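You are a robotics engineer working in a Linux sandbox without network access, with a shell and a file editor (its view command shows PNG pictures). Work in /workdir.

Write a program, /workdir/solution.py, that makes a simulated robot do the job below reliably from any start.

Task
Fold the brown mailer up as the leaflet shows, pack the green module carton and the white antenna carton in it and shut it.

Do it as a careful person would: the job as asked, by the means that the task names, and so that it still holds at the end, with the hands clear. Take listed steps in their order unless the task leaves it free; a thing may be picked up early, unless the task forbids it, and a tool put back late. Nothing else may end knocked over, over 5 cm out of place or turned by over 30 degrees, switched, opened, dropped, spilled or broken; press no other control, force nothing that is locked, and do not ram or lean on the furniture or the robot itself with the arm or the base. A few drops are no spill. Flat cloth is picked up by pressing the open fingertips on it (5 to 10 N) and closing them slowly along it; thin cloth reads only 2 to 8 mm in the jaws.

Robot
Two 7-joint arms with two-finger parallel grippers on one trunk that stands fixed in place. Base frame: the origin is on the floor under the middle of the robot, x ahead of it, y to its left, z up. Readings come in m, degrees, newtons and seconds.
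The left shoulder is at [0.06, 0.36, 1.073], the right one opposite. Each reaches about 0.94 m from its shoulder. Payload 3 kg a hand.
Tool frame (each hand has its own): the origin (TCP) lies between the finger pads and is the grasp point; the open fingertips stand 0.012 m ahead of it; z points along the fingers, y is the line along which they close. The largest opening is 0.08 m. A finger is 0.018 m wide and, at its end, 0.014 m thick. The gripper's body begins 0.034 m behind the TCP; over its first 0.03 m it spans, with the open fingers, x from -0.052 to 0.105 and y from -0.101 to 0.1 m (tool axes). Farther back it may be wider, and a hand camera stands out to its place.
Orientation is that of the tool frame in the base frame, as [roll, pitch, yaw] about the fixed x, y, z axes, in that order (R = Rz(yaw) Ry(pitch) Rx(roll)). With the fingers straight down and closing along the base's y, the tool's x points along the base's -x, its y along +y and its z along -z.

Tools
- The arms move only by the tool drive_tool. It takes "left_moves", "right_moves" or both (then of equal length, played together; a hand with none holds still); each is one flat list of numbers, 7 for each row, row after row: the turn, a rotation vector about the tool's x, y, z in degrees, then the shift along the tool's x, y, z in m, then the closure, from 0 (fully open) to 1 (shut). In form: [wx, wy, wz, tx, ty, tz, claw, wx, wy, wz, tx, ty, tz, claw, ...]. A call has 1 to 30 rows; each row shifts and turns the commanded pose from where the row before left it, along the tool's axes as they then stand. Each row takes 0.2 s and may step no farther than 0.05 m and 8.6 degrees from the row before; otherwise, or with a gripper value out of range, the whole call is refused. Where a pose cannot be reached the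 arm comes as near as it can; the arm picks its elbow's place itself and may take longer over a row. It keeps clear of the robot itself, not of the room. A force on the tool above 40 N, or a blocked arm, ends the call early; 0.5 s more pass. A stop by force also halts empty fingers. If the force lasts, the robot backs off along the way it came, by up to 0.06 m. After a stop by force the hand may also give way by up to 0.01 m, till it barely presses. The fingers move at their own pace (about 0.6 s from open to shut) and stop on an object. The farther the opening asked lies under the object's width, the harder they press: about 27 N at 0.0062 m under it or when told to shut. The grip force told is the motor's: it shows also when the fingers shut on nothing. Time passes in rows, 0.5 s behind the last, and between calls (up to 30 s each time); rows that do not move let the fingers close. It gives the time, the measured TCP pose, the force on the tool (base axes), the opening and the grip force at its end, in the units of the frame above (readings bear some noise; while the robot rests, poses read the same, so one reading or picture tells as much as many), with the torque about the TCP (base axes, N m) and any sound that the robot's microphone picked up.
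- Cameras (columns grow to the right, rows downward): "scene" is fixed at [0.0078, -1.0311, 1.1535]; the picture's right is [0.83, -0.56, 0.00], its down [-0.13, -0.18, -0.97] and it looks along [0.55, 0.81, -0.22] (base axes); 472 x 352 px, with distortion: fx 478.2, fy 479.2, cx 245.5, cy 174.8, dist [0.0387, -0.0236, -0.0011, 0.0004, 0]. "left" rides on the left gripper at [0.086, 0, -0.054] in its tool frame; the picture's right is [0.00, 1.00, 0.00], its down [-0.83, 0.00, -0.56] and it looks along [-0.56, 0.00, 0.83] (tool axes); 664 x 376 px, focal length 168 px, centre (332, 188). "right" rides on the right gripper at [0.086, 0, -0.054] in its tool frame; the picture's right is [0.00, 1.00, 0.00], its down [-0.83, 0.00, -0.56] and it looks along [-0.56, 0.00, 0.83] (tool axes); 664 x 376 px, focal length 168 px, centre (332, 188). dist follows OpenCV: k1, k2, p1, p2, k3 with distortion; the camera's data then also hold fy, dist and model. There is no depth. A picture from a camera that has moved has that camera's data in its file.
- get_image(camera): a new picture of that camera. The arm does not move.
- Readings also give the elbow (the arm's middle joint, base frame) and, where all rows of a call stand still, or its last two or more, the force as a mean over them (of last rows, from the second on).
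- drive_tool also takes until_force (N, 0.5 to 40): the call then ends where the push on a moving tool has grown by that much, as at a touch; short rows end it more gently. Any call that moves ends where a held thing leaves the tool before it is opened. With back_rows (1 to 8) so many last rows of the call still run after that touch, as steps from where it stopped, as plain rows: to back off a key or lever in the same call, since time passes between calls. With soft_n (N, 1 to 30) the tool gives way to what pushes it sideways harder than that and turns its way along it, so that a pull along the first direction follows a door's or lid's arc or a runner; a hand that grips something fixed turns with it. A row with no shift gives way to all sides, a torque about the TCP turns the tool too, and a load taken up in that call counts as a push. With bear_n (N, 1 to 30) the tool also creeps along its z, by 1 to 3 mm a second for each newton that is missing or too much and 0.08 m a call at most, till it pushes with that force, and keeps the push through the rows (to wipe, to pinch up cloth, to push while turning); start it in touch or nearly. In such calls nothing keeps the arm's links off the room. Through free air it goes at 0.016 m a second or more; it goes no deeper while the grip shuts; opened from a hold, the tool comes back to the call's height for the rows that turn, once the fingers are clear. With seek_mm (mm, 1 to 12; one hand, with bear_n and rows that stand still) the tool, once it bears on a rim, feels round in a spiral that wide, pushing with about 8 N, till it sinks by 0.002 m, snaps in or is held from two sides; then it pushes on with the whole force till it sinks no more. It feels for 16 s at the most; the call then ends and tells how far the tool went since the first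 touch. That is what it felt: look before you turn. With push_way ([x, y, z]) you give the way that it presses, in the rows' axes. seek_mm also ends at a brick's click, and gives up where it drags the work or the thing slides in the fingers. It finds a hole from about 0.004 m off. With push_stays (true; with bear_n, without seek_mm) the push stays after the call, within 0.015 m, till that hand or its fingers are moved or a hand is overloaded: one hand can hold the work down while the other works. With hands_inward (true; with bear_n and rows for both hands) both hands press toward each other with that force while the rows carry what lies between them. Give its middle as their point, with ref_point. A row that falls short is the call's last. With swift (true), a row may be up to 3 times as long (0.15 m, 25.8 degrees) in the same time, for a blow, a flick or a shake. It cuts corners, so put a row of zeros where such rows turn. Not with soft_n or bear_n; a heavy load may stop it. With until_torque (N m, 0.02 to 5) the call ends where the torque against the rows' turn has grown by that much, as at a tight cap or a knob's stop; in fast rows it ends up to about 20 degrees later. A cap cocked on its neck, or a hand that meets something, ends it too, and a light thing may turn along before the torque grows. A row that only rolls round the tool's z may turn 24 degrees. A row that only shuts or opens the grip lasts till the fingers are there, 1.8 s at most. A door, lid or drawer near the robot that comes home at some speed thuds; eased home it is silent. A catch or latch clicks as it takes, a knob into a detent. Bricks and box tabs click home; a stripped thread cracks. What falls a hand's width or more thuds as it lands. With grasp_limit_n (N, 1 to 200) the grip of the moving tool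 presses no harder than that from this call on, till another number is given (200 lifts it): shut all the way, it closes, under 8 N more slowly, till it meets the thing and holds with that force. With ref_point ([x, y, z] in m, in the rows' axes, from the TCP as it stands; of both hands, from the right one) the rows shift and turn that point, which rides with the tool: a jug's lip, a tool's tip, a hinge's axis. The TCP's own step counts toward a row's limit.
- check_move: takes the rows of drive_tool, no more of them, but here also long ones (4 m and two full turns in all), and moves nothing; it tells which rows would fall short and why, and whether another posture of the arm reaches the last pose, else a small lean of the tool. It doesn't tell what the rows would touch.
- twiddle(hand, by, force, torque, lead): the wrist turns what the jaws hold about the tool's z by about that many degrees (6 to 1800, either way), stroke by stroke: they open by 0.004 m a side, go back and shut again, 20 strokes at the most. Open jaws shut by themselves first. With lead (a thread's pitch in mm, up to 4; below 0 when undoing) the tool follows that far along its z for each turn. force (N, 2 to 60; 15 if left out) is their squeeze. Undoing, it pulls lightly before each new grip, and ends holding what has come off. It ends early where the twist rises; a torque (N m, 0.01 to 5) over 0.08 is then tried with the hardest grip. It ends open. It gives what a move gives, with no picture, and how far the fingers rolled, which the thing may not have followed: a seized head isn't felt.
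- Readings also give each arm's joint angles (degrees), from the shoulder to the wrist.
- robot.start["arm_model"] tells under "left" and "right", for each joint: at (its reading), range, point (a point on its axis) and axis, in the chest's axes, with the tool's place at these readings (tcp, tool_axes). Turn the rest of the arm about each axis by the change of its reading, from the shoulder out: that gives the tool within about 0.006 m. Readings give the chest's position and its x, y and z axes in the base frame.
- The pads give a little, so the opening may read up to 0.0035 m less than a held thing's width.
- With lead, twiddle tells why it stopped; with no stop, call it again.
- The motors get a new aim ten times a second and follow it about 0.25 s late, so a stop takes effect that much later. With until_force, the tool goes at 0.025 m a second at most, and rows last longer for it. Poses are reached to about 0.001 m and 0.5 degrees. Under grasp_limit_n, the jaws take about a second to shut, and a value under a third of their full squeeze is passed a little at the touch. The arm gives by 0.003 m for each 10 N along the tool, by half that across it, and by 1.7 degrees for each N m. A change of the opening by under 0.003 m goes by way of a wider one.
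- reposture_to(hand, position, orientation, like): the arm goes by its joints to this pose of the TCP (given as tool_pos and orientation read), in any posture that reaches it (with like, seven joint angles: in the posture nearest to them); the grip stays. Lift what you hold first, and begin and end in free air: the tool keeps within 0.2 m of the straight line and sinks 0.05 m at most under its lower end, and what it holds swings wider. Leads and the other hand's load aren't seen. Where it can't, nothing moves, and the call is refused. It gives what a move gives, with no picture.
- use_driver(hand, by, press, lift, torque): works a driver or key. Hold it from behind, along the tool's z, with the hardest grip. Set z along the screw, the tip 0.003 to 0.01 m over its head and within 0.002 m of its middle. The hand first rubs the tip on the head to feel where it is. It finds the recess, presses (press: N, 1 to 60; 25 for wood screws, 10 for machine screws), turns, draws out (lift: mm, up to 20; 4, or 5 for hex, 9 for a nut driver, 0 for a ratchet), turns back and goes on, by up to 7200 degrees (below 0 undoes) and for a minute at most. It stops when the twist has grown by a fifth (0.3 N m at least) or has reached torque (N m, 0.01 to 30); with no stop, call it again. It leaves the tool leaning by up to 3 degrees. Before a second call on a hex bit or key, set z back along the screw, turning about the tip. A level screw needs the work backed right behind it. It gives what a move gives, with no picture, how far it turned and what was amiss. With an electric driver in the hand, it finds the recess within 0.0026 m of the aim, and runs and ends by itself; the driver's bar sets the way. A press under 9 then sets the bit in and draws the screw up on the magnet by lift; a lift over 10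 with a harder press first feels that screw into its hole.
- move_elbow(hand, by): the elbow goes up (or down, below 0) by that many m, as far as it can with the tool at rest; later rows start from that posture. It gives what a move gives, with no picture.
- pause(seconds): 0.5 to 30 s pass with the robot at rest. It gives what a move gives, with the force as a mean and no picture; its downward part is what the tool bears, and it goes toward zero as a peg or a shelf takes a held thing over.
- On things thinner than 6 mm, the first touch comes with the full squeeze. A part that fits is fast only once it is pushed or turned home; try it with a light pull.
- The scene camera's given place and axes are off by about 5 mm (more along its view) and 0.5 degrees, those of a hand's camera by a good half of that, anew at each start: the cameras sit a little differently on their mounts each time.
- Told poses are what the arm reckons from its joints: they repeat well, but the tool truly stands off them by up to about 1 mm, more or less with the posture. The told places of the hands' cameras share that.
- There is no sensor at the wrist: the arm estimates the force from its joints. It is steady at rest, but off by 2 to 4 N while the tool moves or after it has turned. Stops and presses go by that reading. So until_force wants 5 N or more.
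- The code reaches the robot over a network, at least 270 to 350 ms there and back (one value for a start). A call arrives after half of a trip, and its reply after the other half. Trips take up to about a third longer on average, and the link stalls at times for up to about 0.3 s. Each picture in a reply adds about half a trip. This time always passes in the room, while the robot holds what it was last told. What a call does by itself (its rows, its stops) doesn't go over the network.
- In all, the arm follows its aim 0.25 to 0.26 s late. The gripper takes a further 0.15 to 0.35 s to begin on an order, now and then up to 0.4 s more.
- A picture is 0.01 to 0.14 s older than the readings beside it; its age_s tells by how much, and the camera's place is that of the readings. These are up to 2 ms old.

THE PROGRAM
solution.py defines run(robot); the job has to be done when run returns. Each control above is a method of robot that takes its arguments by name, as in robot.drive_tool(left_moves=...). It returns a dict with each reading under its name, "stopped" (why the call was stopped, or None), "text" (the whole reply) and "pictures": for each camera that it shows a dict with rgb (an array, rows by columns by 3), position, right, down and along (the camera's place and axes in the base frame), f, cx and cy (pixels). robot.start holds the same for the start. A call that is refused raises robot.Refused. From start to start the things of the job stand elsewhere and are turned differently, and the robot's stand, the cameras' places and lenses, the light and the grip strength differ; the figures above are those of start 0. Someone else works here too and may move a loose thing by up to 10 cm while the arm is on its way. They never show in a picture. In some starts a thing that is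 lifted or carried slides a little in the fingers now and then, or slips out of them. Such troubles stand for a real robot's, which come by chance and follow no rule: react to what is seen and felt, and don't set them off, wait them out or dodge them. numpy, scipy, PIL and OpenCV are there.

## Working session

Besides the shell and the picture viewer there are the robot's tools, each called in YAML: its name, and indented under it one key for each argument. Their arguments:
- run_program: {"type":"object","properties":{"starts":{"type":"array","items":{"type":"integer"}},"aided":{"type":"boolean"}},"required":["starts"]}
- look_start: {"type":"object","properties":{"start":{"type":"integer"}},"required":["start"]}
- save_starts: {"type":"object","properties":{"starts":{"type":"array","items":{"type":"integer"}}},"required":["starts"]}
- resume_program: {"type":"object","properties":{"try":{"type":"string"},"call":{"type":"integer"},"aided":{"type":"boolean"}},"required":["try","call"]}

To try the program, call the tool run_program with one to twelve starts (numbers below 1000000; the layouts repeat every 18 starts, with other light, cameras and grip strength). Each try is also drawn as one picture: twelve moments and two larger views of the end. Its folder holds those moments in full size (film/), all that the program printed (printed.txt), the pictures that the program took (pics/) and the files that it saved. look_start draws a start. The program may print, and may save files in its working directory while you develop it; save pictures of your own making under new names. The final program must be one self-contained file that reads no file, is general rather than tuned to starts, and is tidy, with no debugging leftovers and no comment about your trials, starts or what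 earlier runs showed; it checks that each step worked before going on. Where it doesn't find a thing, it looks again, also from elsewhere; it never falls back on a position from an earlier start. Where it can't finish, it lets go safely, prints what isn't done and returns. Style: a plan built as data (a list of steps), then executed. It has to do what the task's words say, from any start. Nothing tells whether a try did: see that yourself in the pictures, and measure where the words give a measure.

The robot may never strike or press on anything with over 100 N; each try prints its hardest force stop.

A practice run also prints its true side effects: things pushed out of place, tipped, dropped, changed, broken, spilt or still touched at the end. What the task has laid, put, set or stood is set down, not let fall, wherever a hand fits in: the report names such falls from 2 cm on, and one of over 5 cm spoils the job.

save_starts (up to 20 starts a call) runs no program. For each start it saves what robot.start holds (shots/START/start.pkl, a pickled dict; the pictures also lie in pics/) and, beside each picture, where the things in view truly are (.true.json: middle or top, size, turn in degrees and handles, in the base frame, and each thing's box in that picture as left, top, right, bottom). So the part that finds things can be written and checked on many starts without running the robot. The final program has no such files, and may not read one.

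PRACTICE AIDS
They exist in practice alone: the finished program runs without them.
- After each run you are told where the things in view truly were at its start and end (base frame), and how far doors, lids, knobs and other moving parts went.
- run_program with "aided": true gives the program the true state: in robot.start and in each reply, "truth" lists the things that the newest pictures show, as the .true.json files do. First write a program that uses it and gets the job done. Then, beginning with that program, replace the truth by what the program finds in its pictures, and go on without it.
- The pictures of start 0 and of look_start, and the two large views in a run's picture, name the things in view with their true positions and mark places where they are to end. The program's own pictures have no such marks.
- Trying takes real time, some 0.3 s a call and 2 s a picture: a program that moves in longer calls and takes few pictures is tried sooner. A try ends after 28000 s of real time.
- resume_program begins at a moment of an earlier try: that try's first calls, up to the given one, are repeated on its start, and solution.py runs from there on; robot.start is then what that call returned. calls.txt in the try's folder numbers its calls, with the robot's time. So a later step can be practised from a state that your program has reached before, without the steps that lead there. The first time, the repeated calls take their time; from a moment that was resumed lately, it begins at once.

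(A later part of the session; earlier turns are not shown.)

run_program:
  starts: [2029,3000,3002,3003,3004,3005,3006,3007,3008,3009,3010,3011]
  aided: true

```text
start 2029: the program ran to its end; ended at 993 s after 452 calls; force stops 0; side effects: none; picture: runs/078_start2029/film.png
truly, at the start (base frame, m): brown mailer middle [0.489, 0.06, 0.741], turned -98.0 degrees; green module carton middle [0.573, 0.392, 0.749], turned -149.0 degrees; brown mailer inside top [0.493, 0.059, 0.743], turned -98.0 degrees; white antenna carton middle [0.643, -0.159, 0.749], turned 165.0 degrees; brown mailer right lid wing middle [0.657, -0.076, 0.741], turned to 0.0 degrees (shut 90.0, open 0.0); brown mailer right back ear middle [0.563, -0.074, 0.741], turned to 0.0 degrees (shut 90.0, open 0.0); brown mailer lid middle [0.672, 0.033, 0.741], turned to -0.0 degrees (shut 90.0, open 0.0); brown mailer tuck flap middle [0.759, 0.021, 0.741], turned to -0.0 degrees (shut 90.0, open 0.0); brown mailer back wall middle [0.582, 0.047, 0.741], turned to -0.0 degrees (shut 90.0, open 0.0); brown mailer right wall top middle [0.466, -0.103, 0.741], turned to 0.0 degrees (shut 90.0, open 0.0); brown mailer right outer wall middle [0.471, -0.069, 0.741], turned to 0.0 degrees (shut 90.0, open 0.0); brown mailer right inner wall middle [0.461, -0.137, 0.741], turned to 0.0 degrees (shut 90.0, open 0.0); brown mailer left inner wall middle [0.518, 0.257, 0.741], turned to 0.0 degrees (shut 90.0, open 0.0); brown mailer left wall top middle [0.513, 0.223, 0.741], turned to 0.0 degrees (shut 90.0, open 0.0); brown mailer left back ear middle [0.598, 0.168, 0.741], turned to 0.0 degrees (shut 90.0, open 0.0); brown mailer left outer wall middle [0.508, 0.189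, 0.741], turned to 0.0 degrees (shut 90.0, open 0.0)
truly, at the end (base frame, m): brown mailer left wall top middle [0.468, 0.11, 0.805], turned to 90.0 degrees (shut 90.0, open 0.0); brown mailer left outer wall middle [0.468, 0.113, 0.773], turned to 89.6 degrees (shut 90.0, open 0.0); brown mailer left inner wall middle [0.468, 0.106, 0.773], turned to 89.3 degrees (shut 90.0, open 0.0); brown mailer right wall top middle [0.471, -0.081, 0.805], turned to 89.2 degrees (shut 90.0, open 0.0); brown mailer right outer wall middle [0.471, -0.084, 0.773], turned to 89.6 degrees (shut 90.0, open 0.0); brown mailer right inner wall middle [0.471, -0.077, 0.774], turned to 90.2 degrees (shut 90.0, open 0.0); blue test plug middle [0.659, 0.505, 0.746], turned 90.0 degrees; blue test plug middle [0.659, 0.545, 0.746], turned 90.0 degrees; brown mailer lid middle [0.47, 0.014, 0.802], turned to 90.8 degrees (shut 90.0, open 0.0); brown mailer back wall middle [0.53, 0.015, 0.773], turned to 91.2 degrees (shut 90.0, open 0.0); red test lead middle [0.781, -0.47, 0.743]; grey test plug middle [0.659, 0.565, 0.746], turned 90.0 degrees; brown mailer front wall middle [0.407, 0.014, 0.773], turned to 89.2 degrees (shut 90.0, open 0.0); blue test lead middle [0.78, 0.525, 0.743]; yellow test lead middle [0.781, -0.53, 0.743]; grey test plug middle [0.659, 0.605, 0.746], turned 90.0 degrees
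truly, parts that move: brown mailer right lid wing turns from 90 (shut) to 0 (open) degrees: 0 at the start, -1.5 to 172 on the way, 98.1 at the end; brown mailer right back ear turns from 90 (shut) to 0 (open) degrees: 0 at the start, -40.8 to 172 on the way, 89.5 at the end; brown mailer lid turns from 90 (shut) to 0 (open) degrees: -0 at the start, -1.6 to 90.8 on the way, 90.8 at the end; brown mailer tuck flap turns from 90 (shut) to 0 (open) degrees: -0 at the start, -2.4 to 112.4 on the way, 88.8 at the end; brown mailer back wall turns from 90 (shut) to 0 (open) degrees: -0 at the start, -0 to 151.1 on the way, 91.2 at the end; brown mailer right wall top turns from 90 (shut) to 0 (open) degrees: 0 at the start, -0.5 to 98.8 on the way, 89.2 at the end; brown mailer right outer wall turns from 90 (shut) to 0 (open) degrees: 0 at the start, 0 to 90.6 on the way, 89.6 at the end; brown mailer right inner wall turns from 90 (shut) to 0 (open) degrees: 0 at the start, -0.2 to 108.1 on the way, 90.2 at the end
The mailer is folded, packed and shut.

start 3000: the program ran to its end; ended at 1060 s after 503 calls; force stops 2, the hardest at 40 N; side effects: none; picture: runs/078_start3000/film.png
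truly, at the start (base frame, m): brown mailer middle [0.55, -0.053, 0.741], turned 142.0 degrees; green module carton middle [0.514, 0.259, 0.749], turned 121.0 degrees; brown mailer inside top [0.548, -0.056, 0.743], turned 142.0 degrees; white antenna carton middle [0.465, -0.386, 0.749], turned -27.0 degrees; brown mailer right front ear middle [0.511, 0.094, 0.741], turned to -0.0 degrees (shut 90.0, open 0.0); brown mailer left lid wing middle [0.523, -0.267, 0.741], turned to 0.0 degrees (shut 90.0, open 0.0); brown mailer front wall middle [0.608, 0.02, 0.741], turned to 0.0 degrees (shut 90.0, open 0.0); brown mailer left back ear middle [0.59, -0.201, 0.741], turned to 0.0 degrees (shut 90.0, open 0.0); brown mailer lid middle [0.436, -0.198, 0.741], turned to 0.0 degrees (shut 90.0, open 0.0); brown mailer right outer wall middle [0.448, 0.027, 0.741], turned to 0.0 degrees (shut 90.0, open 0.0); brown mailer tuck flap middle [0.382, -0.267, 0.741], turned to -0.0 degrees (shut 90.0, open 0.0); brown mailer right wall top middle [0.421, 0.049, 0.741], turned to 0.0 degrees (shut 90.0, open 0.0); brown mailer right inner wall middle [0.394, 0.07, 0.741], turned to 0.0 degrees (shut 90.0, open 0.0); brown mailer back wall middle [0.493, -0.127, 0.741], turned to -0.0 degrees (shut 90.0, open 0.0); brown mailer left outer wall middle [0.653, -0.134, 0.741], turned to 0.0 degrees (shut 90.0, open 0.0); red test plug middle [0.609, -0.5, 0.746], turned 90.0 degrees
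truly, at the end (base frame, m): blue test plug middle [0.609, 0.455, 0.746], turned 90.0 degrees; brown mailer left wall top middle [0.47, 0.112, 0.805], turned to 89.9 degrees (shut 90.0, open 0.0); brown mailer left outer wall middle [0.47, 0.115, 0.773], turned to 89.6 degrees (shut 90.0, open 0.0); brown mailer left inner wall middle [0.47, 0.108, 0.774], turned to 89.4 degrees (shut 90.0, open 0.0); blue test plug middle [0.609, 0.495, 0.746], turned 90.0 degrees; red test plug middle [0.609, -0.5, 0.746], turned 90.0 degrees; brown mailer right wall top middle [0.47, -0.078, 0.805], turned to 85.9 degrees (shut 90.0, open 0.0); grey test plug middle [0.609, 0.515, 0.746], turned 90.0 degrees; brown mailer right outer wall middle [0.47, -0.082, 0.773], turned to 89.6 degrees (shut 90.0, open 0.0); brown mailer right inner wall middle [0.47, -0.075, 0.774], turned to 93.5 degrees (shut 90.0, open 0.0); red test plug middle [0.609, -0.54, 0.746], turned 90.0 degrees; blue test lead middle [0.73, 0.475, 0.743]; grey test plug middle [0.609, 0.555, 0.746], turned 90.0 degrees; yellow test plug middle [0.609, -0.56, 0.746], turned 90.0 degrees; brown mailer lid middle [0.47, 0.017, 0.802], turned to 91.0 degrees (shut 90.0, open 0.0); brown mailer back wall middle [0.53, 0.017, 0.773], turned to 91.2 degrees (shut 90.0, open 0.0)
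truly, parts that move: brown mailer right front ear turns from 90 (shut) to 0 (open) degrees: -0 at the start, -49.7 to 172 on the way, 89.5 at the end; brown mailer left lid wing turns from 90 (shut) to 0 (open) degrees: 0 at the start, -1.5 to 172 on the way, 98.2 at the end; brown mailer front wall turns from 90 (shut) to 0 (open) degrees: 0 at the start, 0 to 153.7 on the way, 89.1 at the end; brown mailer left back ear turns from 90 (shut) to 0 (open) degrees: 0 at the start, -44.2 to 172 on the way, 89.5 at the end; brown mailer lid turns from 90 (shut) to 0 (open) degrees: 0 at the start, -3.2 to 91 on the way, 91 at the end; brown mailer right outer wall turns from 90 (shut) to 0 (open) degrees: 0 at the start, -0.2 to 90.7 on the way, 89.6 at the end; brown mailer tuck flap turns from 90 (shut) to 0 (open) degrees: -0 at the start, -1.6 to 114.8 on the way, 88.6 at the end; brown mailer right wall top turns from 90 (shut) to 0 (open) degrees: 0 at the start, -0.6 to 88.9 on the way, 85.9 at the end
The mailer is folded, packed and shut.

start 3002: the program ran to its end; ended at 1063 s after 471 calls; force stops 0; side effects: none; picture: runs/078_start3002/film.png
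truly, at the start (base frame, m): brown mailer middle [0.566, 0.126, 0.741], turned 57.0 degrees; green module carton middle [0.509, 0.427, 0.749], turned 52.0 degrees; brown mailer inside top [0.563, 0.129, 0.743], turned 57.0 degrees; white antenna carton middle [0.394, -0.137, 0.749], turned -97.0 degrees; brown mailer left inner wall middle [0.459, -0.041, 0.741], turned to 0.0 degrees (shut 90.0, open 0.0); brown mailer left wall top middle [0.477, -0.012, 0.741], turned to 0.0 degrees (shut 90.0, open 0.0); brown mailer left outer wall middle [0.496, 0.017, 0.741], turned to 0.0 degrees (shut 90.0, open 0.0); brown mailer left front ear middle [0.577, -0.026, 0.741], turned to -0.0 degrees (shut 90.0, open 0.0); brown mailer right lid wing middle [0.47, 0.32, 0.741], turned to 0.0 degrees (shut 90.0, open 0.0); brown mailer left back ear middle [0.423, 0.073, 0.741], turned to 0.0 degrees (shut 90.0, open 0.0); brown mailer tuck flap middle [0.337, 0.274, 0.741], turned to -0.0 degrees (shut 90.0, open 0.0); brown mailer lid middle [0.411, 0.226, 0.741], turned to 0.0 degrees (shut 90.0, open 0.0); brown mailer right back ear middle [0.555, 0.279, 0.741], turned to 0.0 degrees (shut 90.0, open 0.0); brown mailer front wall middle [0.644, 0.076, 0.741], turned to 0.0 degrees (shut 90.0, open 0.0); brown mailer left lid wing middle [0.351, 0.134, 0.741], turned to 0.0 degrees (shut 90.0, open 0.0); brown mailer back wall middle [0.488, 0.177, 0.741], turned to -0.0 degrees (shut 90.0, open 0.0)
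truly, at the end (base frame, m): red test plug middle [0.559, -0.4, 0.746], turned 90.0 degrees; red test plug middle [0.559, -0.44, 0.746], turned 90.0 degrees; yellow test plug middle [0.559, -0.46, 0.746], turned 90.0 degrees; red test lead middle [0.681, -0.42, 0.743]; brown mailer right wall top middle [0.43, -0.114, 0.804], turned to 91.0 degrees (shut 90.0, open 0.0); yellow test plug middle [0.559, -0.5, 0.746], turned 90.0 degrees; brown mailer right outer wall middle [0.43, -0.117, 0.773], turned to 89.6 degrees (shut 90.0, open 0.0); brown mailer right inner wall middle [0.43, -0.11, 0.773], turned to 88.4 degrees (shut 90.0, open 0.0); yellow test lead middle [0.681, -0.48, 0.743]; brown mailer left wall top middle [0.422, 0.076, 0.804], turned to 90.7 degrees (shut 90.0, open 0.0); brown mailer left outer wall middle [0.422, 0.079, 0.773], turned to 89.6 degrees (shut 90.0, open 0.0); blue test plug middle [0.559, 0.555, 0.746], turned 90.0 degrees; brown mailer left inner wall middle [0.423, 0.072, 0.773], turned to 88.6 degrees (shut 90.0, open 0.0); green test lead middle [0.681, -0.54, 0.743]; brown mailer back wall middle [0.487, -0.017, 0.773], turned to 91.1 degrees (shut 90.0, open 0.0); brown mailer lid middle [0.427, -0.019, 0.802], turned to 91.1 degrees (shut 90.0, open 0.0)
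truly, parts that move: brown mailer left inner wall turns from 90 (shut) to 0 (open) degrees: 0 at the start, 0 to 109.6 on the way, 88.6 at the end; brown mailer left wall top turns from 90 (shut) to 0 (open) degrees: 0 at the start, -0.5 to 98.6 on the way, 90.7 at the end; brown mailer left outer wall turns from 90 (shut) to 0 (open) degrees: 0 at the start, -2.7 to 90.6 on the way, 89.6 at the end; brown mailer left front ear turns from 90 (shut) to 0 (open) degrees: -0 at the start, -48.3 to 172 on the way, 89.5 at the end; brown mailer right lid wing turns from 90 (shut) to 0 (open) degrees: 0 at the start, -1.5 to 172 on the way, 98.7 at the end; brown mailer left back ear turns from 90 (shut) to 0 (open) degrees: 0 at the start, -42.4 to 172 on the way, 89.6 at the end; brown mailer tuck flap turns from 90 (shut) to 0 (open) degrees: -0 at the start, -1.5 to 112.9 on the way, 88.5 at the end; brown mailer lid turns from 90 (shut) to 0 (open) degrees: 0 at the start, -1.9 to 91.1 on the way, 91.1 at the end
The mailer is folded, packed and shut.

start 3003: the program ran to its end; ended at 976 s after 453 calls; force stops 0; side effects: none; picture: runs/078_start3003/film.png
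truly, at the start (base frame, m): brown mailer middle [0.538, 0.004, 0.741], turned -70.0 degrees; green module carton middle [0.604, 0.267, 0.749], turned 74.0 degrees; brown mailer inside top [0.542, 0.006, 0.743], turned -70.0 degrees; white antenna carton middle [0.815, -0.249, 0.749], turned -87.0 degrees; brown mailer left lid wing middle [0.674, 0.172, 0.741], turned to 0.0 degrees (shut 90.0, open 0.0); brown mailer left back ear middle [0.582, 0.151, 0.741], turned to 0.0 degrees (shut 90.0, open 0.0); brown mailer right inner wall middle [0.608, -0.182, 0.741], turned to 0.0 degrees (shut 90.0, open 0.0); brown mailer right front ear middle [0.495, -0.142, 0.741], turned to -0.0 degrees (shut 90.0, open 0.0); brown mailer left wall top middle [0.481, 0.159, 0.741], turned to 0.0 degrees (shut 90.0, open 0.0); brown mailer right wall top middle [0.596, -0.15, 0.741], turned to 0.0 degrees (shut 90.0, open 0.0); brown mailer left inner wall middle [0.469, 0.191, 0.741], turned to 0.0 degrees (shut 90.0, open 0.0); brown mailer left outer wall middle [0.493, 0.126, 0.741], turned to 0.0 degrees (shut 90.0, open 0.0); brown mailer lid middle [0.711, 0.068, 0.741], turned to 0.0 degrees (shut 90.0, open 0.0); brown mailer right outer wall middle [0.584, -0.118, 0.741], turned to 0.0 degrees (shut 90.0, open 0.0); brown mailer back wall middle [0.626, 0.037, 0.741], turned to -0.0 degrees (shut 90.0, open 0.0); brown mailer tuck flap middle [0.794, 0.099, 0.741], turned to -0.0 degrees (shut 90.0, open 0.0)
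truly, at the end (base frame, m): brown mailer left wall top middle [0.48, 0.098, 0.805], turned to 90.3 degrees (shut 90.0, open 0.0); brown mailer right wall top middle [0.477, -0.092, 0.805], turned to 90.1 degrees (shut 90.0, open 0.0); brown mailer left outer wall middle [0.48, 0.102, 0.773], turned to 89.6 degrees (shut 90.0, open 0.0); brown mailer right outer wall middle [0.477, -0.095, 0.773], turned to 89.6 degrees (shut 90.0, open 0.0); brown mailer left inner wall middle [0.48, 0.094, 0.773], turned to 89.0 degrees (shut 90.0, open 0.0); brown mailer right inner wall middle [0.477, -0.088, 0.773], turned to 89.3 degrees (shut 90.0, open 0.0); blue test plug middle [0.709, 0.455, 0.746], turned 90.0 degrees; blue test plug middle [0.709, 0.495, 0.746], turned 90.0 degrees; red test plug middle [0.709, -0.5, 0.746], turned 90.0 degrees; grey test plug middle [0.709, 0.515, 0.746], turned 90.0 degrees; red test plug middle [0.709, -0.54, 0.746], turned 90.0 degrees; brown mailer lid middle [0.479, 0.003, 0.802], turned to 91.1 degrees (shut 90.0, open 0.0); brown mailer back wall middle [0.54, 0.002, 0.773], turned to 91.1 degrees (shut 90.0, open 0.0); grey test plug middle [0.709, 0.555, 0.746], turned 90.0 degrees; yellow test plug middle [0.709, -0.56, 0.746], turned 90.0 degrees; black test plug middle [0.709, 0.575, 0.746], turned 90.0 degrees
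truly, parts that move: brown mailer left lid wing turns from 90 (shut) to 0 (open) degrees: 0 at the start, -1.5 to 170.8 on the way, 97.5 at the end; brown mailer left back ear turns from 90 (shut) to 0 (open) degrees: 0 at the start, -42.6 to 172 on the way, 89.6 at the end; brown mailer right inner wall turns from 90 (shut) to 0 (open) degrees: 0 at the start, -0.2 to 109.3 on the way, 89.3 at the end; brown mailer right front ear turns from 90 (shut) to 0 (open) degrees: -0 at the start, -45.7 to 172 on the way, 89.5 at the end; brown mailer left wall top turns from 90 (shut) to 0 (open) degrees: 0 at the start, -0.5 to 99 on the way, 90.3 at the end; brown mailer right wall top turns from 90 (shut) to 0 (open) degrees: 0 at the start, -0.5 to 98.9 on the way, 90.1 at the end; brown mailer left inner wall turns from 90 (shut) to 0 (open) degrees: 0 at the start, 0 to 109.2 on the way, 89 at the end; brown mailer left outer wall turns from 90 (shut) to 0 (open) degrees: 0 at the start, -3.6 to 90.6 on the way, 89.6 at the end
The mailer is folded, packed and shut.

start 3004: the program ran to its end; ended at 1063 s after 491 calls; force stops 0; side effects: none; picture: runs/078_start3004/film.png
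truly, at the start (base frame, m): brown mailer middle [0.527, 0.043, 0.741], turned -133.0 degrees; green module carton middle [0.734, 0.329, 0.749], turned -116.0 degrees; brown mailer inside top [0.529, 0.04, 0.743], turned -133.0 degrees; white antenna carton middle [0.637, -0.385, 0.749], turned -20.0 degrees; brown mailer right back ear middle [0.509, -0.109, 0.741], turned to 0.0 degrees (shut 90.0, open 0.0); brown mailer right lid wing middle [0.586, -0.165, 0.741], turned to 0.0 degrees (shut 90.0, open 0.0); brown mailer right wall top middle [0.413, -0.077, 0.741], turned to 0.0 degrees (shut 90.0, open 0.0); brown mailer right inner wall middle [0.39, -0.102, 0.741], turned to 0.0 degrees (shut 90.0, open 0.0); brown mailer right outer wall middle [0.437, -0.052, 0.741], turned to 0.0 degrees (shut 90.0, open 0.0); brown mailer back wall middle [0.594, -0.021, 0.741], turned to -0.0 degrees (shut 90.0, open 0.0); brown mailer lid middle [0.661, -0.084, 0.741], turned to 0.0 degrees (shut 90.0, open 0.0); brown mailer tuck flap middle [0.724, -0.144, 0.741], turned to -0.0 degrees (shut 90.0, open 0.0); brown mailer right front ear middle [0.376, 0.016, 0.741], turned to -0.0 degrees (shut 90.0, open 0.0); brown mailer front wall middle [0.459, 0.106, 0.741], turned to 0.0 degrees (shut 90.0, open 0.0); brown mailer left lid wing middle [0.737, -0.004, 0.741], turned to 0.0 degrees (shut 90.0, open 0.0); brown mailer left back ear middle [0.677, 0.069, 0.741], turned to 0.0 degrees (shut 90.0, open 0.0)
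truly, at the end (base frame, m): brown mailer left wall top middle [0.469, 0.111, 0.805], turned to 90.1 degrees (shut 90.0, open 0.0); blue test plug middle [0.659, 0.455, 0.746], turned 90.0 degrees; brown mailer left outer wall middle [0.469, 0.115, 0.773], turned to 89.6 degrees (shut 90.0, open 0.0); brown mailer left inner wall middle [0.469, 0.107, 0.773], turned to 89.3 degrees (shut 90.0, open 0.0); brown mailer right wall top middle [0.469, -0.079, 0.805], turned to 86.3 degrees (shut 90.0, open 0.0); blue test plug middle [0.659, 0.495, 0.746], turned 90.0 degrees; brown mailer right outer wall middle [0.469, -0.082, 0.773], turned to 89.6 degrees (shut 90.0, open 0.0); red test plug middle [0.659, -0.5, 0.746], turned 90.0 degrees; brown mailer right inner wall middle [0.469, -0.075, 0.774], turned to 93.0 degrees (shut 90.0, open 0.0); grey test plug middle [0.659, 0.515, 0.746], turned 90.0 degrees; red test plug middle [0.659, -0.54, 0.746], turned 90.0 degrees; grey test plug middle [0.659, 0.555, 0.746], turned 90.0 degrees; brown mailer lid middle [0.47, 0.016, 0.802], turned to 90.8 degrees (shut 90.0, open 0.0); brown mailer back wall middle [0.53, 0.016, 0.773], turned to 91.2 degrees (shut 90.0, open 0.0); blue test lead middle [0.78, 0.475, 0.743]; black test plug middle [0.659, 0.575, 0.746], turned 90.0 degrees
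truly, parts that move: brown mailer right back ear turns from 90 (shut) to 0 (open) degrees: 0 at the start, -40.6 to 172 on the way, 89.6 at the end; brown mailer right lid wing turns from 90 (shut) to 0 (open) degrees: 0 at the start, -1.5 to 170.6 on the way, 97.5 at the end; brown mailer right wall top turns from 90 (shut) to 0 (open) degrees: 0 at the start, -0.5 to 88.9 on the way, 86.3 at the end; brown mailer right inner wall turns from 90 (shut) to 0 (open) degrees: 0 at the start, 0 to 111.7 on the way, 93 at the end; brown mailer right outer wall turns from 90 (shut) to 0 (open) degrees: 0 at the start, -0.1 to 90.7 on the way, 89.6 at the end; brown mailer back wall turns from 90 (shut) to 0 (open) degrees: -0 at the start, -0 to 151.1 on the way, 91.2 at the end; brown mailer lid turns from 90 (shut) to 0 (open) degrees: 0 at the start, -1.2 to 90.8 on the way, 90.8 at the end; brown mailer tuck flap turns from 90 (shut) to 0 (open) degrees: -0 at the start, -1.3 to 112.4 on the way, 88.8 at the end
Trouble in 'fold the left back ear': the panel stands at 7 degrees
Trouble in 'fold the left back ear': the panel stands at 4 degrees
The mailer is folded, packed and shut.

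start 3005: the program ran to its end; ended at 344 s after 212 calls; force stops 1, the hardest at 40 N; side effects: trial box is still touched; trial box lid is still touched; picture: runs/078_start3005/film.png
truly, at the start (base frame, m): brown mailer middle [0.553, 0.015, 0.741], turned -115.0 degrees; green module carton middle [0.656, 0.349, 0.749], turned 47.0 degrees; brown mailer inside top [0.557, 0.014, 0.743], turned -115.0 degrees; white antenna carton middle [0.557, -0.29, 0.749], turned -49.0 degrees; brown mailer right back ear middle [0.586, -0.134, 0.741], turned to 0.0 degrees (shut 90.0, open 0.0); brown mailer right inner wall middle [0.47, -0.166, 0.741], turned to 0.0 degrees (shut 90.0, open 0.0); brown mailer right wall top middle [0.485, -0.135, 0.741], turned to 0.0 degrees (shut 90.0, open 0.0); brown mailer right lid wing middle [0.676, -0.162, 0.741], turned to 0.0 degrees (shut 90.0, open 0.0); brown mailer right outer wall middle [0.499, -0.103, 0.741], turned to 0.0 degrees (shut 90.0, open 0.0); brown mailer left front ear middle [0.521, 0.165, 0.741], turned to -0.0 degrees (shut 90.0, open 0.0); brown mailer back wall middle [0.638, -0.023, 0.741], turned to -0.0 degrees (shut 90.0, open 0.0); brown mailer left wall top middle [0.622, 0.165, 0.741], turned to 0.0 degrees (shut 90.0, open 0.0); brown mailer left inner wall middle [0.636, 0.197, 0.741], turned to 0.0 degrees (shut 90.0, open 0.0); brown mailer left outer wall middle [0.607, 0.134, 0.741], turned to 0.0 degrees (shut 90.0, open 0.0); brown mailer right front ear middle [0.419, -0.058, 0.741], turned to -0.0 degrees (shut 90.0, open 0.0); brown mailer lid middle [0.721, -0.061, 0.741], turned to 0.0 degrees (shut 90.0, open 0.0)
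truly, at the end (base frame, m): brown mailer middle [0.464, 0.016, 0.741], turned -91.0 degrees; green module carton middle [0.656, 0.349, 0.749], turned 47.0 degrees; brown mailer inside top [0.468, 0.016, 0.743], turned -91.0 degrees; white antenna carton middle [0.56, -0.328, 0.749], turned 180.0 degrees; brown mailer right outer wall middle [0.462, -0.114, 0.742], turned to 0.1 degrees (shut 90.0, open 0.0); brown mailer right back ear middle [0.554, -0.108, 0.745], turned to 0.1 degrees (shut 90.0, open 0.0); brown mailer back wall middle [0.557, 0.014, 0.745], turned to 6.6 degrees (shut 90.0, open 0.0); brown mailer right wall top middle [0.461, -0.149, 0.742], turned to -0.2 degrees (shut 90.0, open 0.0); brown mailer right front ear middle [0.381, -0.105, 0.765], turned to 0.0 degrees (shut 90.0, open 0.0); brown mailer front wall middle [0.383, 0.018, 0.765], turned to 50.0 degrees (shut 90.0, open 0.0); brown mailer right inner wall middle [0.461, -0.183, 0.742], turned to -0.1 degrees (shut 90.0, open 0.0); brown mailer right lid wing middle [0.647, -0.098, 0.755], turned to 0.3 degrees (shut 90.0, open 0.0); brown mailer lid middle [0.648, 0.013, 0.755], turned to -0.4 degrees (shut 90.0, open 0.0); brown mailer left outer wall middle [0.467, 0.146, 0.742], turned to 0.0 degrees (shut 90.0, open 0.0); brown mailer left back ear middle [0.558, 0.137, 0.745], turned to 0.3 degrees (shut 90.0, open 0.0); brown mailer left front ear middle [0.386, 0.14, 0.765], turned to 0.1 degrees (shut 90.0, open 0.0)
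truly, parts that move: brown mailer right back ear turns from 90 (shut) to 0 (open) degrees: 0 at the start, 0 to 0.2 on the way, 0.1 at the end; brown mailer right inner wall turns from 90 (shut) to 0 (open) degrees: 0 at the start, -0.1 to 0 on the way, -0.1 at the end; brown mailer right wall top turns from 90 (shut) to 0 (open) degrees: 0 at the start, -0.2 to 0 on the way, -0.2 at the end; brown mailer right lid wing turns from 90 (shut) to 0 (open) degrees: 0 at the start, 0 to 0.3 on the way, 0.3 at the end; brown mailer right outer wall turns from 90 (shut) to 0 (open) degrees: 0 at the start, 0 to 0.3 on the way, 0.1 at the end; brown mailer left front ear turns from 90 (shut) to 0 (open) degrees: -0 at the start, -0 to 0.1 on the way, 0.1 at the end; brown mailer back wall turns from 90 (shut) to 0 (open) degrees: -0 at the start, -0.3 to 83.8 on the way, 6.6 at the end; brown mailer left wall top turns from 90 (shut) to 0 (open) degrees: 0 at the start, -0.4 to 0 on the way, -0.2 at the end
Trouble in 'raise the back wall': stopped in row 3 (left hand): the force on the tool passed its limit at 40 N (the readings are from after the stop); the commanded pose is now the measured one
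Trouble in 'raise the front wall': right hand out of reach, approached as far as the arm can: row 8 (row 8: the arm would meet the other arm; short by 0.025 m and 2.0 degrees)
Trouble in 'raise the front wall': right hand out of reach, approached as far as the arm can: row 8 (row 8: the arm would meet the other arm; short by 0.015 m and 2.0 degrees)
Trouble in 'raise the front wall': right hand out of reach, approached as far as the arm can: row 8 (row 8: the arm would meet the other arm; short by 0.021 m and 2.0 degrees)

start 3006: the program ran to its end; ended at 985 s after 453 calls; force stops 0; side effects: none; picture: runs/078_start3006/film.png
truly, at the start (base frame, m): brown mailer middle [0.443, 0.05, 0.741], turned -77.0 degrees; green module carton middle [0.665, 0.307, 0.749], turned -151.0 degrees; brown mailer inside top [0.447, 0.051, 0.743], turned -77.0 degrees; white antenna carton middle [0.76, -0.344, 0.749], turned 175.0 degrees; brown mailer left lid wing middle [0.598, 0.2, 0.741], turned to 0.0 degrees (shut 90.0, open 0.0); brown mailer right inner wall middle [0.489, -0.144, 0.741], turned to 0.0 degrees (shut 90.0, open 0.0); brown mailer left back ear middle [0.504, 0.19, 0.741], turned to 0.0 degrees (shut 90.0, open 0.0); brown mailer lid middle [0.622, 0.093, 0.741], turned to -0.0 degrees (shut 90.0, open 0.0); brown mailer right wall top middle [0.481, -0.11, 0.741], turned to 0.0 degrees (shut 90.0, open 0.0); brown mailer tuck flap middle [0.708, 0.113, 0.741], turned to -0.0 degrees (shut 90.0, open 0.0); brown mailer right back ear middle [0.56, -0.048, 0.741], turned to 0.0 degrees (shut 90.0, open 0.0); brown mailer right outer wall middle [0.473, -0.077, 0.741], turned to 0.0 degrees (shut 90.0, open 0.0); brown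 mailer right lid wing middle [0.649, -0.014, 0.741], turned to 0.0 degrees (shut 90.0, open 0.0); brown mailer back wall middle [0.533, 0.072, 0.741], turned to -0.0 degrees (shut 90.0, open 0.0); brown mailer left outer wall middle [0.413, 0.176, 0.741], turned to 0.0 degrees (shut 90.0, open 0.0); brown mailer left wall top middle [0.405, 0.21, 0.741], turned to 0.0 degrees (shut 90.0, open 0.0)
truly, at the end (base frame, m): red test plug middle [0.609, -0.45, 0.746], turned 90.0 degrees; brown mailer left wall top middle [0.465, 0.097, 0.805], turned to 89.6 degrees (shut 90.0, open 0.0); brown mailer right wall top middle [0.462, -0.093, 0.805], turned to 89.6 degrees (shut 90.0, open 0.0); red test plug middle [0.609, -0.49, 0.746], turned 90.0 degrees; brown mailer left outer wall middle [0.465, 0.1, 0.773], turned to 89.6 degrees (shut 90.0, open 0.0); blue test plug middle [0.609, 0.505, 0.746], turned 90.0 degrees; brown mailer right outer wall middle [0.462, -0.097, 0.773], turned to 89.6 degrees (shut 90.0, open 0.0); brown mailer left inner wall middle [0.465, 0.093, 0.774], turned to 89.8 degrees (shut 90.0, open 0.0); yellow test plug middle [0.609, -0.51, 0.746], turned 90.0 degrees; brown mailer right inner wall middle [0.462, -0.089, 0.774], turned to 89.7 degrees (shut 90.0, open 0.0); red test lead middle [0.731, -0.47, 0.743]; blue test plug middle [0.609, 0.545, 0.746], turned 90.0 degrees; yellow test plug middle [0.609, -0.55, 0.746], turned 90.0 degrees; green test plug middle [0.609, -0.57, 0.746], turned 90.0 degrees; blue test lead middle [0.73, 0.525, 0.743]; yellow test lead middle [0.731, -0.53, 0.743]
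truly, parts that move: brown mailer left lid wing turns from 90 (shut) to 0 (open) degrees: 0 at the start, -1.5 to 170.2 on the way, 97.5 at the end; brown mailer right inner wall turns from 90 (shut) to 0 (open) degrees: 0 at the start, -0.2 to 109.2 on the way, 89.7 at the end; brown mailer left back ear turns from 90 (shut) to 0 (open) degrees: 0 at the start, -45.6 to 171.3 on the way, 89.9 at the end; brown mailer lid turns from 90 (shut) to 0 (open) degrees: -0 at the start, -2 to 90.8 on the way, 90.8 at the end; brown mailer right wall top turns from 90 (shut) to 0 (open) degrees: 0 at the start, -0.5 to 98.9 on the way, 89.6 at the end; brown mailer tuck flap turns from 90 (shut) to 0 (open) degrees: -0 at the start, -1.8 to 112 on the way, 88.8 at the end; brown mailer right back ear turns from 90 (shut) to 0 (open) degrees: 0 at the start, -45.6 to 172 on the way, 89.6 at the end; brown mailer right outer wall turns from 90 (shut) to 0 (open) degrees: 0 at the start, 0 to 90.6 on the way, 89.6 at the end
Trouble in 'pack the white antenna carton': the white carton is not under the hand
The mailer is folded, packed and shut.

start 3007: the program ran to its end; ended at 902 s after 414 calls; force stops 4, the hardest at 47 N; side effects: trial box front is still touched; trial box right side is still touched; trial box right inner is still touched; picture: runs/078_start3007/film.png
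truly, at the start (base frame, m): brown mailer middle [0.418, -0.086, 0.741], turned -128.0 degrees; green module carton middle [0.541, 0.238, 0.749], turned -109.0 degrees; brown mailer inside top [0.421, -0.088, 0.743], turned -128.0 degrees; white antenna carton middle [0.549, -0.38, 0.749], turned -175.0 degrees; mailer leaflet middle [0.848, 0.081, 0.873], turned -89.0 degrees; brown mailer left inner wall middle [0.541, 0.071, 0.741], turned to 0.0 degrees (shut 90.0, open 0.0); brown mailer left wall top middle [0.52, 0.044, 0.741], turned to 0.0 degrees (shut 90.0, open 0.0); brown mailer left outer wall middle [0.498, 0.017, 0.741], turned to 0.0 degrees (shut 90.0, open 0.0); brown mailer right lid wing middle [0.497, -0.287, 0.741], turned to 0.0 degrees (shut 90.0, open 0.0); brown mailer left back ear middle [0.566, -0.046, 0.741], turned to 0.0 degrees (shut 90.0, open 0.0); brown mailer right back ear middle [0.415, -0.239, 0.741], turned to 0.0 degrees (shut 90.0, open 0.0); brown mailer left front ear middle [0.421, 0.067, 0.741], turned to -0.0 degrees (shut 90.0, open 0.0); red test plug middle [0.559, -0.5, 0.746], turned 90.0 degrees; brown mailer lid middle [0.564, -0.199, 0.741], turned to 0.0 degrees (shut 90.0, open 0.0); brown mailer tuck flap middle [0.633, -0.253, 0.741], turned to -0.0 degrees (shut 90.0, open 0.0); blue test plug middle [0.559, 0.455, 0.746], turned 90.0 degrees
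truly, at the end (base frame, m): brown mailer middle [0.435, 0.003, 0.742], turned -88.0 degrees; green module carton middle [0.574, 0.316, 0.749], turned 0.0 degrees; brown mailer inside top [0.439, 0.003, 0.743], turned -88.0 degrees; white antenna carton middle [0.549, -0.38, 0.749], turned -175.0 degrees; brown mailer right inner wall middle [0.438, -0.063, 0.796], turned to 82.2 degrees (shut 90.0, open 0.0); brown mailer right wall top middle [0.439, -0.093, 0.807], turned to 33.2 degrees (shut 90.0, open 0.0); brown mailer right outer wall middle [0.439, -0.095, 0.773], turned to 90.7 degrees (shut 90.0, open 0.0); brown mailer right front ear middle [0.404, -0.087, 0.772], turned to 103.0 degrees (shut 90.0, open 0.0); brown mailer right back ear middle [0.479, -0.087, 0.776], turned to 96.8 degrees (shut 90.0, open 0.0); brown mailer left front ear middle [0.397, 0.093, 0.772], turned to 96.9 degrees (shut 90.0, open 0.0); brown mailer front wall middle [0.374, 0.0, 0.773], turned to 90.1 degrees (shut 90.0, open 0.0); brown mailer back wall middle [0.503, 0.005, 0.773], turned to 78.9 degrees (shut 90.0, open 0.0); brown mailer right lid wing middle [0.526, -0.104, 0.863], turned to -0.9 degrees (shut 90.0, open 0.0); brown mailer left back ear middle [0.472, 0.096, 0.776], turned to 96.3 degrees (shut 90.0, open 0.0); brown mailer left outer wall middle [0.43, 0.132, 0.742], turned to 0.6 degrees (shut 90.0, open 0.0); brown mailer lid middle [0.521, 0.006, 0.862], turned to -0.2 degrees (shut 90.0, open 0.0)
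truly, parts that move: brown mailer left inner wall turns from 90 (shut) to 0 (open) degrees: 0 at the start, 0 to 2.6 on the way, 0.3 at the end; brown mailer left wall top turns from 90 (shut) to 0 (open) degrees: 0 at the start, -0.6 to 2.7 on the way, 0.1 at the end; brown mailer left outer wall turns from 90 (shut) to 0 (open) degrees: 0 at the start, -3.4 to 2.1 on the way, 0.6 at the end; brown mailer right lid wing turns from 90 (shut) to 0 (open) degrees: 0 at the start, -1.5 to 5.7 on the way, -0.9 at the end; brown mailer left back ear turns from 90 (shut) to 0 (open) degrees: 0 at the start, -41.4 to 172 on the way, 96.3 at the end; brown mailer right back ear turns from 90 (shut) to 0 (open) degrees: 0 at the start, -41.4 to 172 on the way, 96.8 at the end; brown mailer left front ear turns from 90 (shut) to 0 (open) degrees: -0 at the start, -50.1 to 172 on the way, 96.9 at the end; brown mailer lid turns from 90 (shut) to 0 (open) degrees: 0 at the start, -0.2 to 4.6 on the way, -0.2 at the end
Trouble in 'lock the right side wall': stopped in row 7 (right hand): the force on the tool passed its limit at 40 N (the readings are from after the stop); the commanded pose is now the measured one
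Trouble in 'lock the right side wall': the tabs have not clicked home
Trouble in 'lock the right side wall': stopped in row 2 (right hand): the force on the tool passed its limit at 40 N (the readings are from after the stop); the commanded pose is now the measured one
Trouble in 'lock the right side wall': stopped in row 5 (right hand): the force on the tool passed its limit at 47 N (the readings are from after the stop); the commanded pose is now the measured one

start 3008: the program ran to its end; ended at 978 s after 450 calls; force stops 1, the hardest at 40 N; side effects: none; picture: runs/078_start3008/film.png
truly, at the start (base frame, m): brown mailer middle [0.489, -0.092, 0.741], turned -81.0 degrees; green module carton middle [0.684, 0.345, 0.749], turned 178.0 degrees; brown mailer inside top [0.493, -0.091, 0.743], turned -81.0 degrees; white antenna carton middle [0.594, -0.328, 0.749], turned -107.0 degrees; brown mailer right inner wall middle [0.521, -0.288, 0.741], turned to 0.0 degrees (shut 90.0, open 0.0); brown mailer right wall top middle [0.515, -0.254, 0.741], turned to 0.0 degrees (shut 90.0, open 0.0); brown mailer right outer wall middle [0.51, -0.22, 0.741], turned to 0.0 degrees (shut 90.0, open 0.0); brown mailer left inner wall middle [0.457, 0.105, 0.741], turned to 0.0 degrees (shut 90.0, open 0.0); brown mailer left wall top middle [0.463, 0.071, 0.741], turned to 0.0 degrees (shut 90.0, open 0.0); brown mailer right back ear middle [0.599, -0.198, 0.741], turned to 0.0 degrees (shut 90.0, open 0.0); brown mailer right front ear middle [0.418, -0.227, 0.741], turned to -0.0 degrees (shut 90.0, open 0.0); brown mailer left outer wall middle [0.468, 0.037, 0.741], turned to 0.0 degrees (shut 90.0, open 0.0); brown mailer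 left back ear middle [0.56, 0.044, 0.741], turned to 0.0 degrees (shut 90.0, open 0.0); brown mailer left front ear middle [0.379, 0.015, 0.741], turned to -0.0 degrees (shut 90.0, open 0.0); brown mailer right lid wing middle [0.69, -0.171, 0.741], turned to 0.0 degrees (shut 90.0, open 0.0); brown mailer left lid wing middle [0.654, 0.047, 0.741], turned to 0.0 degrees (shut 90.0, open 0.0)
truly, at the end (base frame, m): brown mailer right wall top middle [0.472, -0.117, 0.805], turned to 89.8 degrees (shut 90.0, open 0.0); brown mailer right outer wall middle [0.472, -0.12, 0.773], turned to 89.6 degrees (shut 90.0, open 0.0); blue test plug middle [0.659, 0.455, 0.746], turned 90.0 degrees; brown mailer left wall top middle [0.466, 0.073, 0.805], turned to 88.6 degrees (shut 90.0, open 0.0); blue test plug middle [0.659, 0.495, 0.746], turned 90.0 degrees; brown mailer left outer wall middle [0.466, 0.077, 0.773], turned to 89.6 degrees (shut 90.0, open 0.0); brown mailer left inner wall middle [0.466, 0.07, 0.774], turned to 90.7 degrees (shut 90.0, open 0.0); grey test plug middle [0.659, 0.515, 0.746], turned 90.0 degrees; brown mailer lid middle [0.47, -0.022, 0.802], turned to 90.9 degrees (shut 90.0, open 0.0); brown mailer back wall middle [0.53, -0.02, 0.773], turned to 91.2 degrees (shut 90.0, open 0.0); grey test plug middle [0.659, 0.555, 0.746], turned 90.0 degrees; blue test lead middle [0.78, 0.475, 0.743]; black test plug middle [0.659, 0.575, 0.746], turned 90.0 degrees; brown mailer front wall middle [0.407, -0.024, 0.773], turned to 89.1 degrees (shut 90.0, open 0.0); red test lead middle [0.781, -0.52, 0.743]; grey test lead middle [0.78, 0.535, 0.743]
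truly, parts that move: brown mailer right inner wall turns from 90 (shut) to 0 (open) degrees: 0 at the start, -0.1 to 109.4 on the way, 89.6 at the end; brown mailer right wall top turns from 90 (shut) to 0 (open) degrees: 0 at the start, -0.6 to 98.8 on the way, 89.8 at the end; brown mailer right outer wall turns from 90 (shut) to 0 (open) degrees: 0 at the start, 0 to 90.6 on the way, 89.6 at the end; brown mailer left inner wall turns from 90 (shut) to 0 (open) degrees: 0 at the start, 0 to 109.2 on the way, 90.7 at the end; brown mailer left wall top turns from 90 (shut) to 0 (open) degrees: 0 at the start, -0.5 to 98.7 on the way, 88.6 at the end; brown mailer right back ear turns from 90 (shut) to 0 (open) degrees: 0 at the start, -41.5 to 172 on the way, 89.5 at the end; brown mailer right front ear turns from 90 (shut) to 0 (open) degrees: -0 at the start, -47.6 to 172 on the way, 89.5 at the end; brown mailer left outer wall turns from 90 (shut) to 0 (open) degrees: 0 at the start, -3 to 90.6 on the way, 89.6 at the end
The mailer is folded, packed and shut.

start 3009: the program ran to its end; ended at 1103 s after 518 calls; force stops 3, the hardest at 45 N; side effects: none; picture: runs/078_start3009/film.png
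truly, at the start (base frame, m): brown mailer middle [0.592, -0.002, 0.741], turned 101.0 degrees; green module carton middle [0.584, 0.344, 0.749], turned 135.0 degrees; brown mailer inside top [0.588, -0.003, 0.743], turned 101.0 degrees; white antenna carton middle [0.583, -0.358, 0.749], turned 163.0 degrees; brown mailer right inner wall middle [0.554, 0.194, 0.741], turned to 0.0 degrees (shut 90.0, open 0.0); brown mailer right wall top middle [0.561, 0.16, 0.741], turned to 0.0 degrees (shut 90.0, open 0.0); brown mailer right outer wall middle [0.568, 0.126, 0.741], turned to 0.0 degrees (shut 90.0, open 0.0); brown mailer right back ear middle [0.479, 0.101, 0.741], turned to 0.0 degrees (shut 90.0, open 0.0); brown mailer left back ear middle [0.525, -0.14, 0.741], turned to 0.0 degrees (shut 90.0, open 0.0); brown mailer left inner wall middle [0.63, -0.198, 0.741], turned to 0.0 degrees (shut 90.0, open 0.0); brown mailer left wall top middle [0.624, -0.164, 0.741], turned to 0.0 degrees (shut 90.0, open 0.0); brown mailer left outer wall middle [0.617, -0.13, 0.741], turned to 0.0 degrees (shut 90.0, open 0.0); brown mailer left lid wing middle [0.431, -0.146, 0.741], turned to 0.0 degrees (shut 90.0, open 0.0); brown mailer right lid wing middle [0.389, 0.071, 0.741], turned to 0.0 degrees (shut 90.0, open 0.0); brown mailer right front ear middle [0.659, 0.136, 0.741], turned to -0.0 degrees (shut 90.0, open 0.0); brown mailer back wall middle [0.501, -0.02, 0.741], turned to -0.0 degrees (shut 90.0, open 0.0)
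truly, at the end (base frame, m): brown mailer left wall top middle [0.479, 0.118, 0.805], turned to 89.5 degrees (shut 90.0, open 0.0); brown mailer left outer wall middle [0.479, 0.122, 0.773], turned to 89.6 degrees (shut 90.0, open 0.0); brown mailer left inner wall middle [0.479, 0.115, 0.774], turned to 89.8 degrees (shut 90.0, open 0.0); brown mailer right wall top middle [0.479, -0.072, 0.805], turned to 85.6 degrees (shut 90.0, open 0.0); brown mailer right outer wall middle [0.479, -0.075, 0.773], turned to 89.6 degrees (shut 90.0, open 0.0); brown mailer right inner wall middle [0.479, -0.068, 0.774], turned to 93.7 degrees (shut 90.0, open 0.0); brown mailer lid middle [0.479, 0.023, 0.802], turned to 91.0 degrees (shut 90.0, open 0.0); brown mailer back wall middle [0.54, 0.023, 0.773], turned to 91.2 degrees (shut 90.0, open 0.0); blue test lead middle [0.78, 0.475, 0.743]; brown mailer front wall middle [0.417, 0.023, 0.773], turned to 89.1 degrees (shut 90.0, open 0.0); red test lead middle [0.781, -0.52, 0.743]; grey test lead middle [0.78, 0.535, 0.743]; yellow test lead middle [0.781, -0.58, 0.743]; black test lead middle [0.78, 0.595, 0.743]; mailer leaflet middle [0.946, -0.123, 0.873], turned -98.0 degrees; green test lead middle [0.781, -0.64, 0.743]
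truly, parts that move: brown mailer right inner wall turns from 90 (shut) to 0 (open) degrees: 0 at the start, -0.1 to 119.5 on the way, 93.7 at the end; brown mailer right wall top turns from 90 (shut) to 0 (open) degrees: 0 at the start, -0.5 to 88.7 on the way, 85.6 at the end; brown mailer right outer wall turns from 90 (shut) to 0 (open) degrees: 0 at the start, 0 to 90.9 on the way, 89.6 at the end; brown mailer right back ear turns from 90 (shut) to 0 (open) degrees: 0 at the start, -33.1 to 172 on the way, 89.6 at the end; brown mailer left back ear turns from 90 (shut) to 0 (open) degrees: 0 at the start, -33.1 to 172 on the way, 89.6 at the end; brown mailer left inner wall turns from 90 (shut) to 0 (open) degrees: 0 at the start, -0.1 to 109.5 on the way, 89.8 at the end; brown mailer left wall top turns from 90 (shut) to 0 (open) degrees: 0 at the start, -0.6 to 98 on the way, 89.5 at the end; brown mailer left outer wall turns from 90 (shut) to 0 (open) degrees: 0 at the start, -2.6 to 90.6 on the way, 89.6 at the end
Trouble in 'lock the right side wall': stopped in row 9 (right hand): the force on the tool passed its limit at 40 N (the readings are from after the stop); the commanded pose is now the measured one
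The mailer is folded, packed and shut.

start 3010: the program ran to its end; ended at 978 s after 443 calls; force stops 1, the hardest at 40 N; side effects: none; picture: runs/078_start3010/film.png
truly, at the start (base frame, m): brown mailer middle [0.577, 0.027, 0.741], turned -69.0 degrees; green module carton middle [0.687, 0.487, 0.749], turned 143.0 degrees; brown mailer inside top [0.581, 0.028, 0.743], turned -69.0 degrees; white antenna carton middle [0.8, -0.237, 0.749], turned 121.0 degrees; brown mailer right inner wall middle [0.648, -0.159, 0.741], turned to 0.0 degrees (shut 90.0, open 0.0); brown mailer right wall top middle [0.636, -0.127, 0.741], turned to 0.0 degrees (shut 90.0, open 0.0); brown mailer right front ear middle [0.535, -0.12, 0.741], turned to -0.0 degrees (shut 90.0, open 0.0); brown mailer right outer wall middle [0.624, -0.095, 0.741], turned to 0.0 degrees (shut 90.0, open 0.0); brown mailer right back ear middle [0.707, -0.055, 0.741], turned to 0.0 degrees (shut 90.0, open 0.0); brown mailer left inner wall middle [0.506, 0.213, 0.741], turned to 0.0 degrees (shut 90.0, open 0.0); brown mailer left wall top middle [0.519, 0.181, 0.741], turned to 0.0 degrees (shut 90.0, open 0.0); red test plug middle [0.709, -0.4, 0.746], turned 90.0 degrees; brown mailer front wall middle [0.491, -0.006, 0.741], turned to 0.0 degrees (shut 90.0, open 0.0); brown mailer left outer wall middle [0.531, 0.148, 0.741], turned to 0.0 degrees (shut 90.0, open 0.0); brown mailer left back ear middle [0.619, 0.174, 0.741], turned to 0.0 degrees (shut 90.0, open 0.0); red test plug middle [0.709, -0.44, 0.746], turned 90.0 degrees
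truly, at the end (base frame, m): brown mailer left wall top middle [0.478, 0.097, 0.805], turned to 89.7 degrees (shut 90.0, open 0.0); red test plug middle [0.709, -0.4, 0.746], turned 90.0 degrees; brown mailer right wall top middle [0.473, -0.093, 0.805], turned to 89.6 degrees (shut 90.0, open 0.0); brown mailer left outer wall middle [0.478, 0.101, 0.773], turned to 89.6 degrees (shut 90.0, open 0.0); brown mailer right outer wall middle [0.473, -0.096, 0.773], turned to 89.6 degrees (shut 90.0, open 0.0); red test plug middle [0.709, -0.44, 0.746], turned 90.0 degrees; brown mailer left inner wall middle [0.478, 0.093, 0.774], turned to 89.6 degrees (shut 90.0, open 0.0); brown mailer right inner wall middle [0.473, -0.089, 0.774], turned to 89.7 degrees (shut 90.0, open 0.0); yellow test plug middle [0.709, -0.46, 0.746], turned 90.0 degrees; yellow test plug middle [0.709, -0.5, 0.746], turned 90.0 degrees; green test plug middle [0.709, -0.52, 0.746], turned 90.0 degrees; brown mailer lid middle [0.476, 0.002, 0.802], turned to 91.1 degrees (shut 90.0, open 0.0); brown mailer back wall middle [0.536, 0.0, 0.773], turned to 91.1 degrees (shut 90.0, open 0.0); red test lead middle [0.831, -0.42, 0.743]; green test plug middle [0.709, -0.56, 0.746], turned 90.0 degrees; brown mailer front wall middle [0.413, 0.004, 0.773], turned to 89.2 degrees (shut 90.0, open 0.0)
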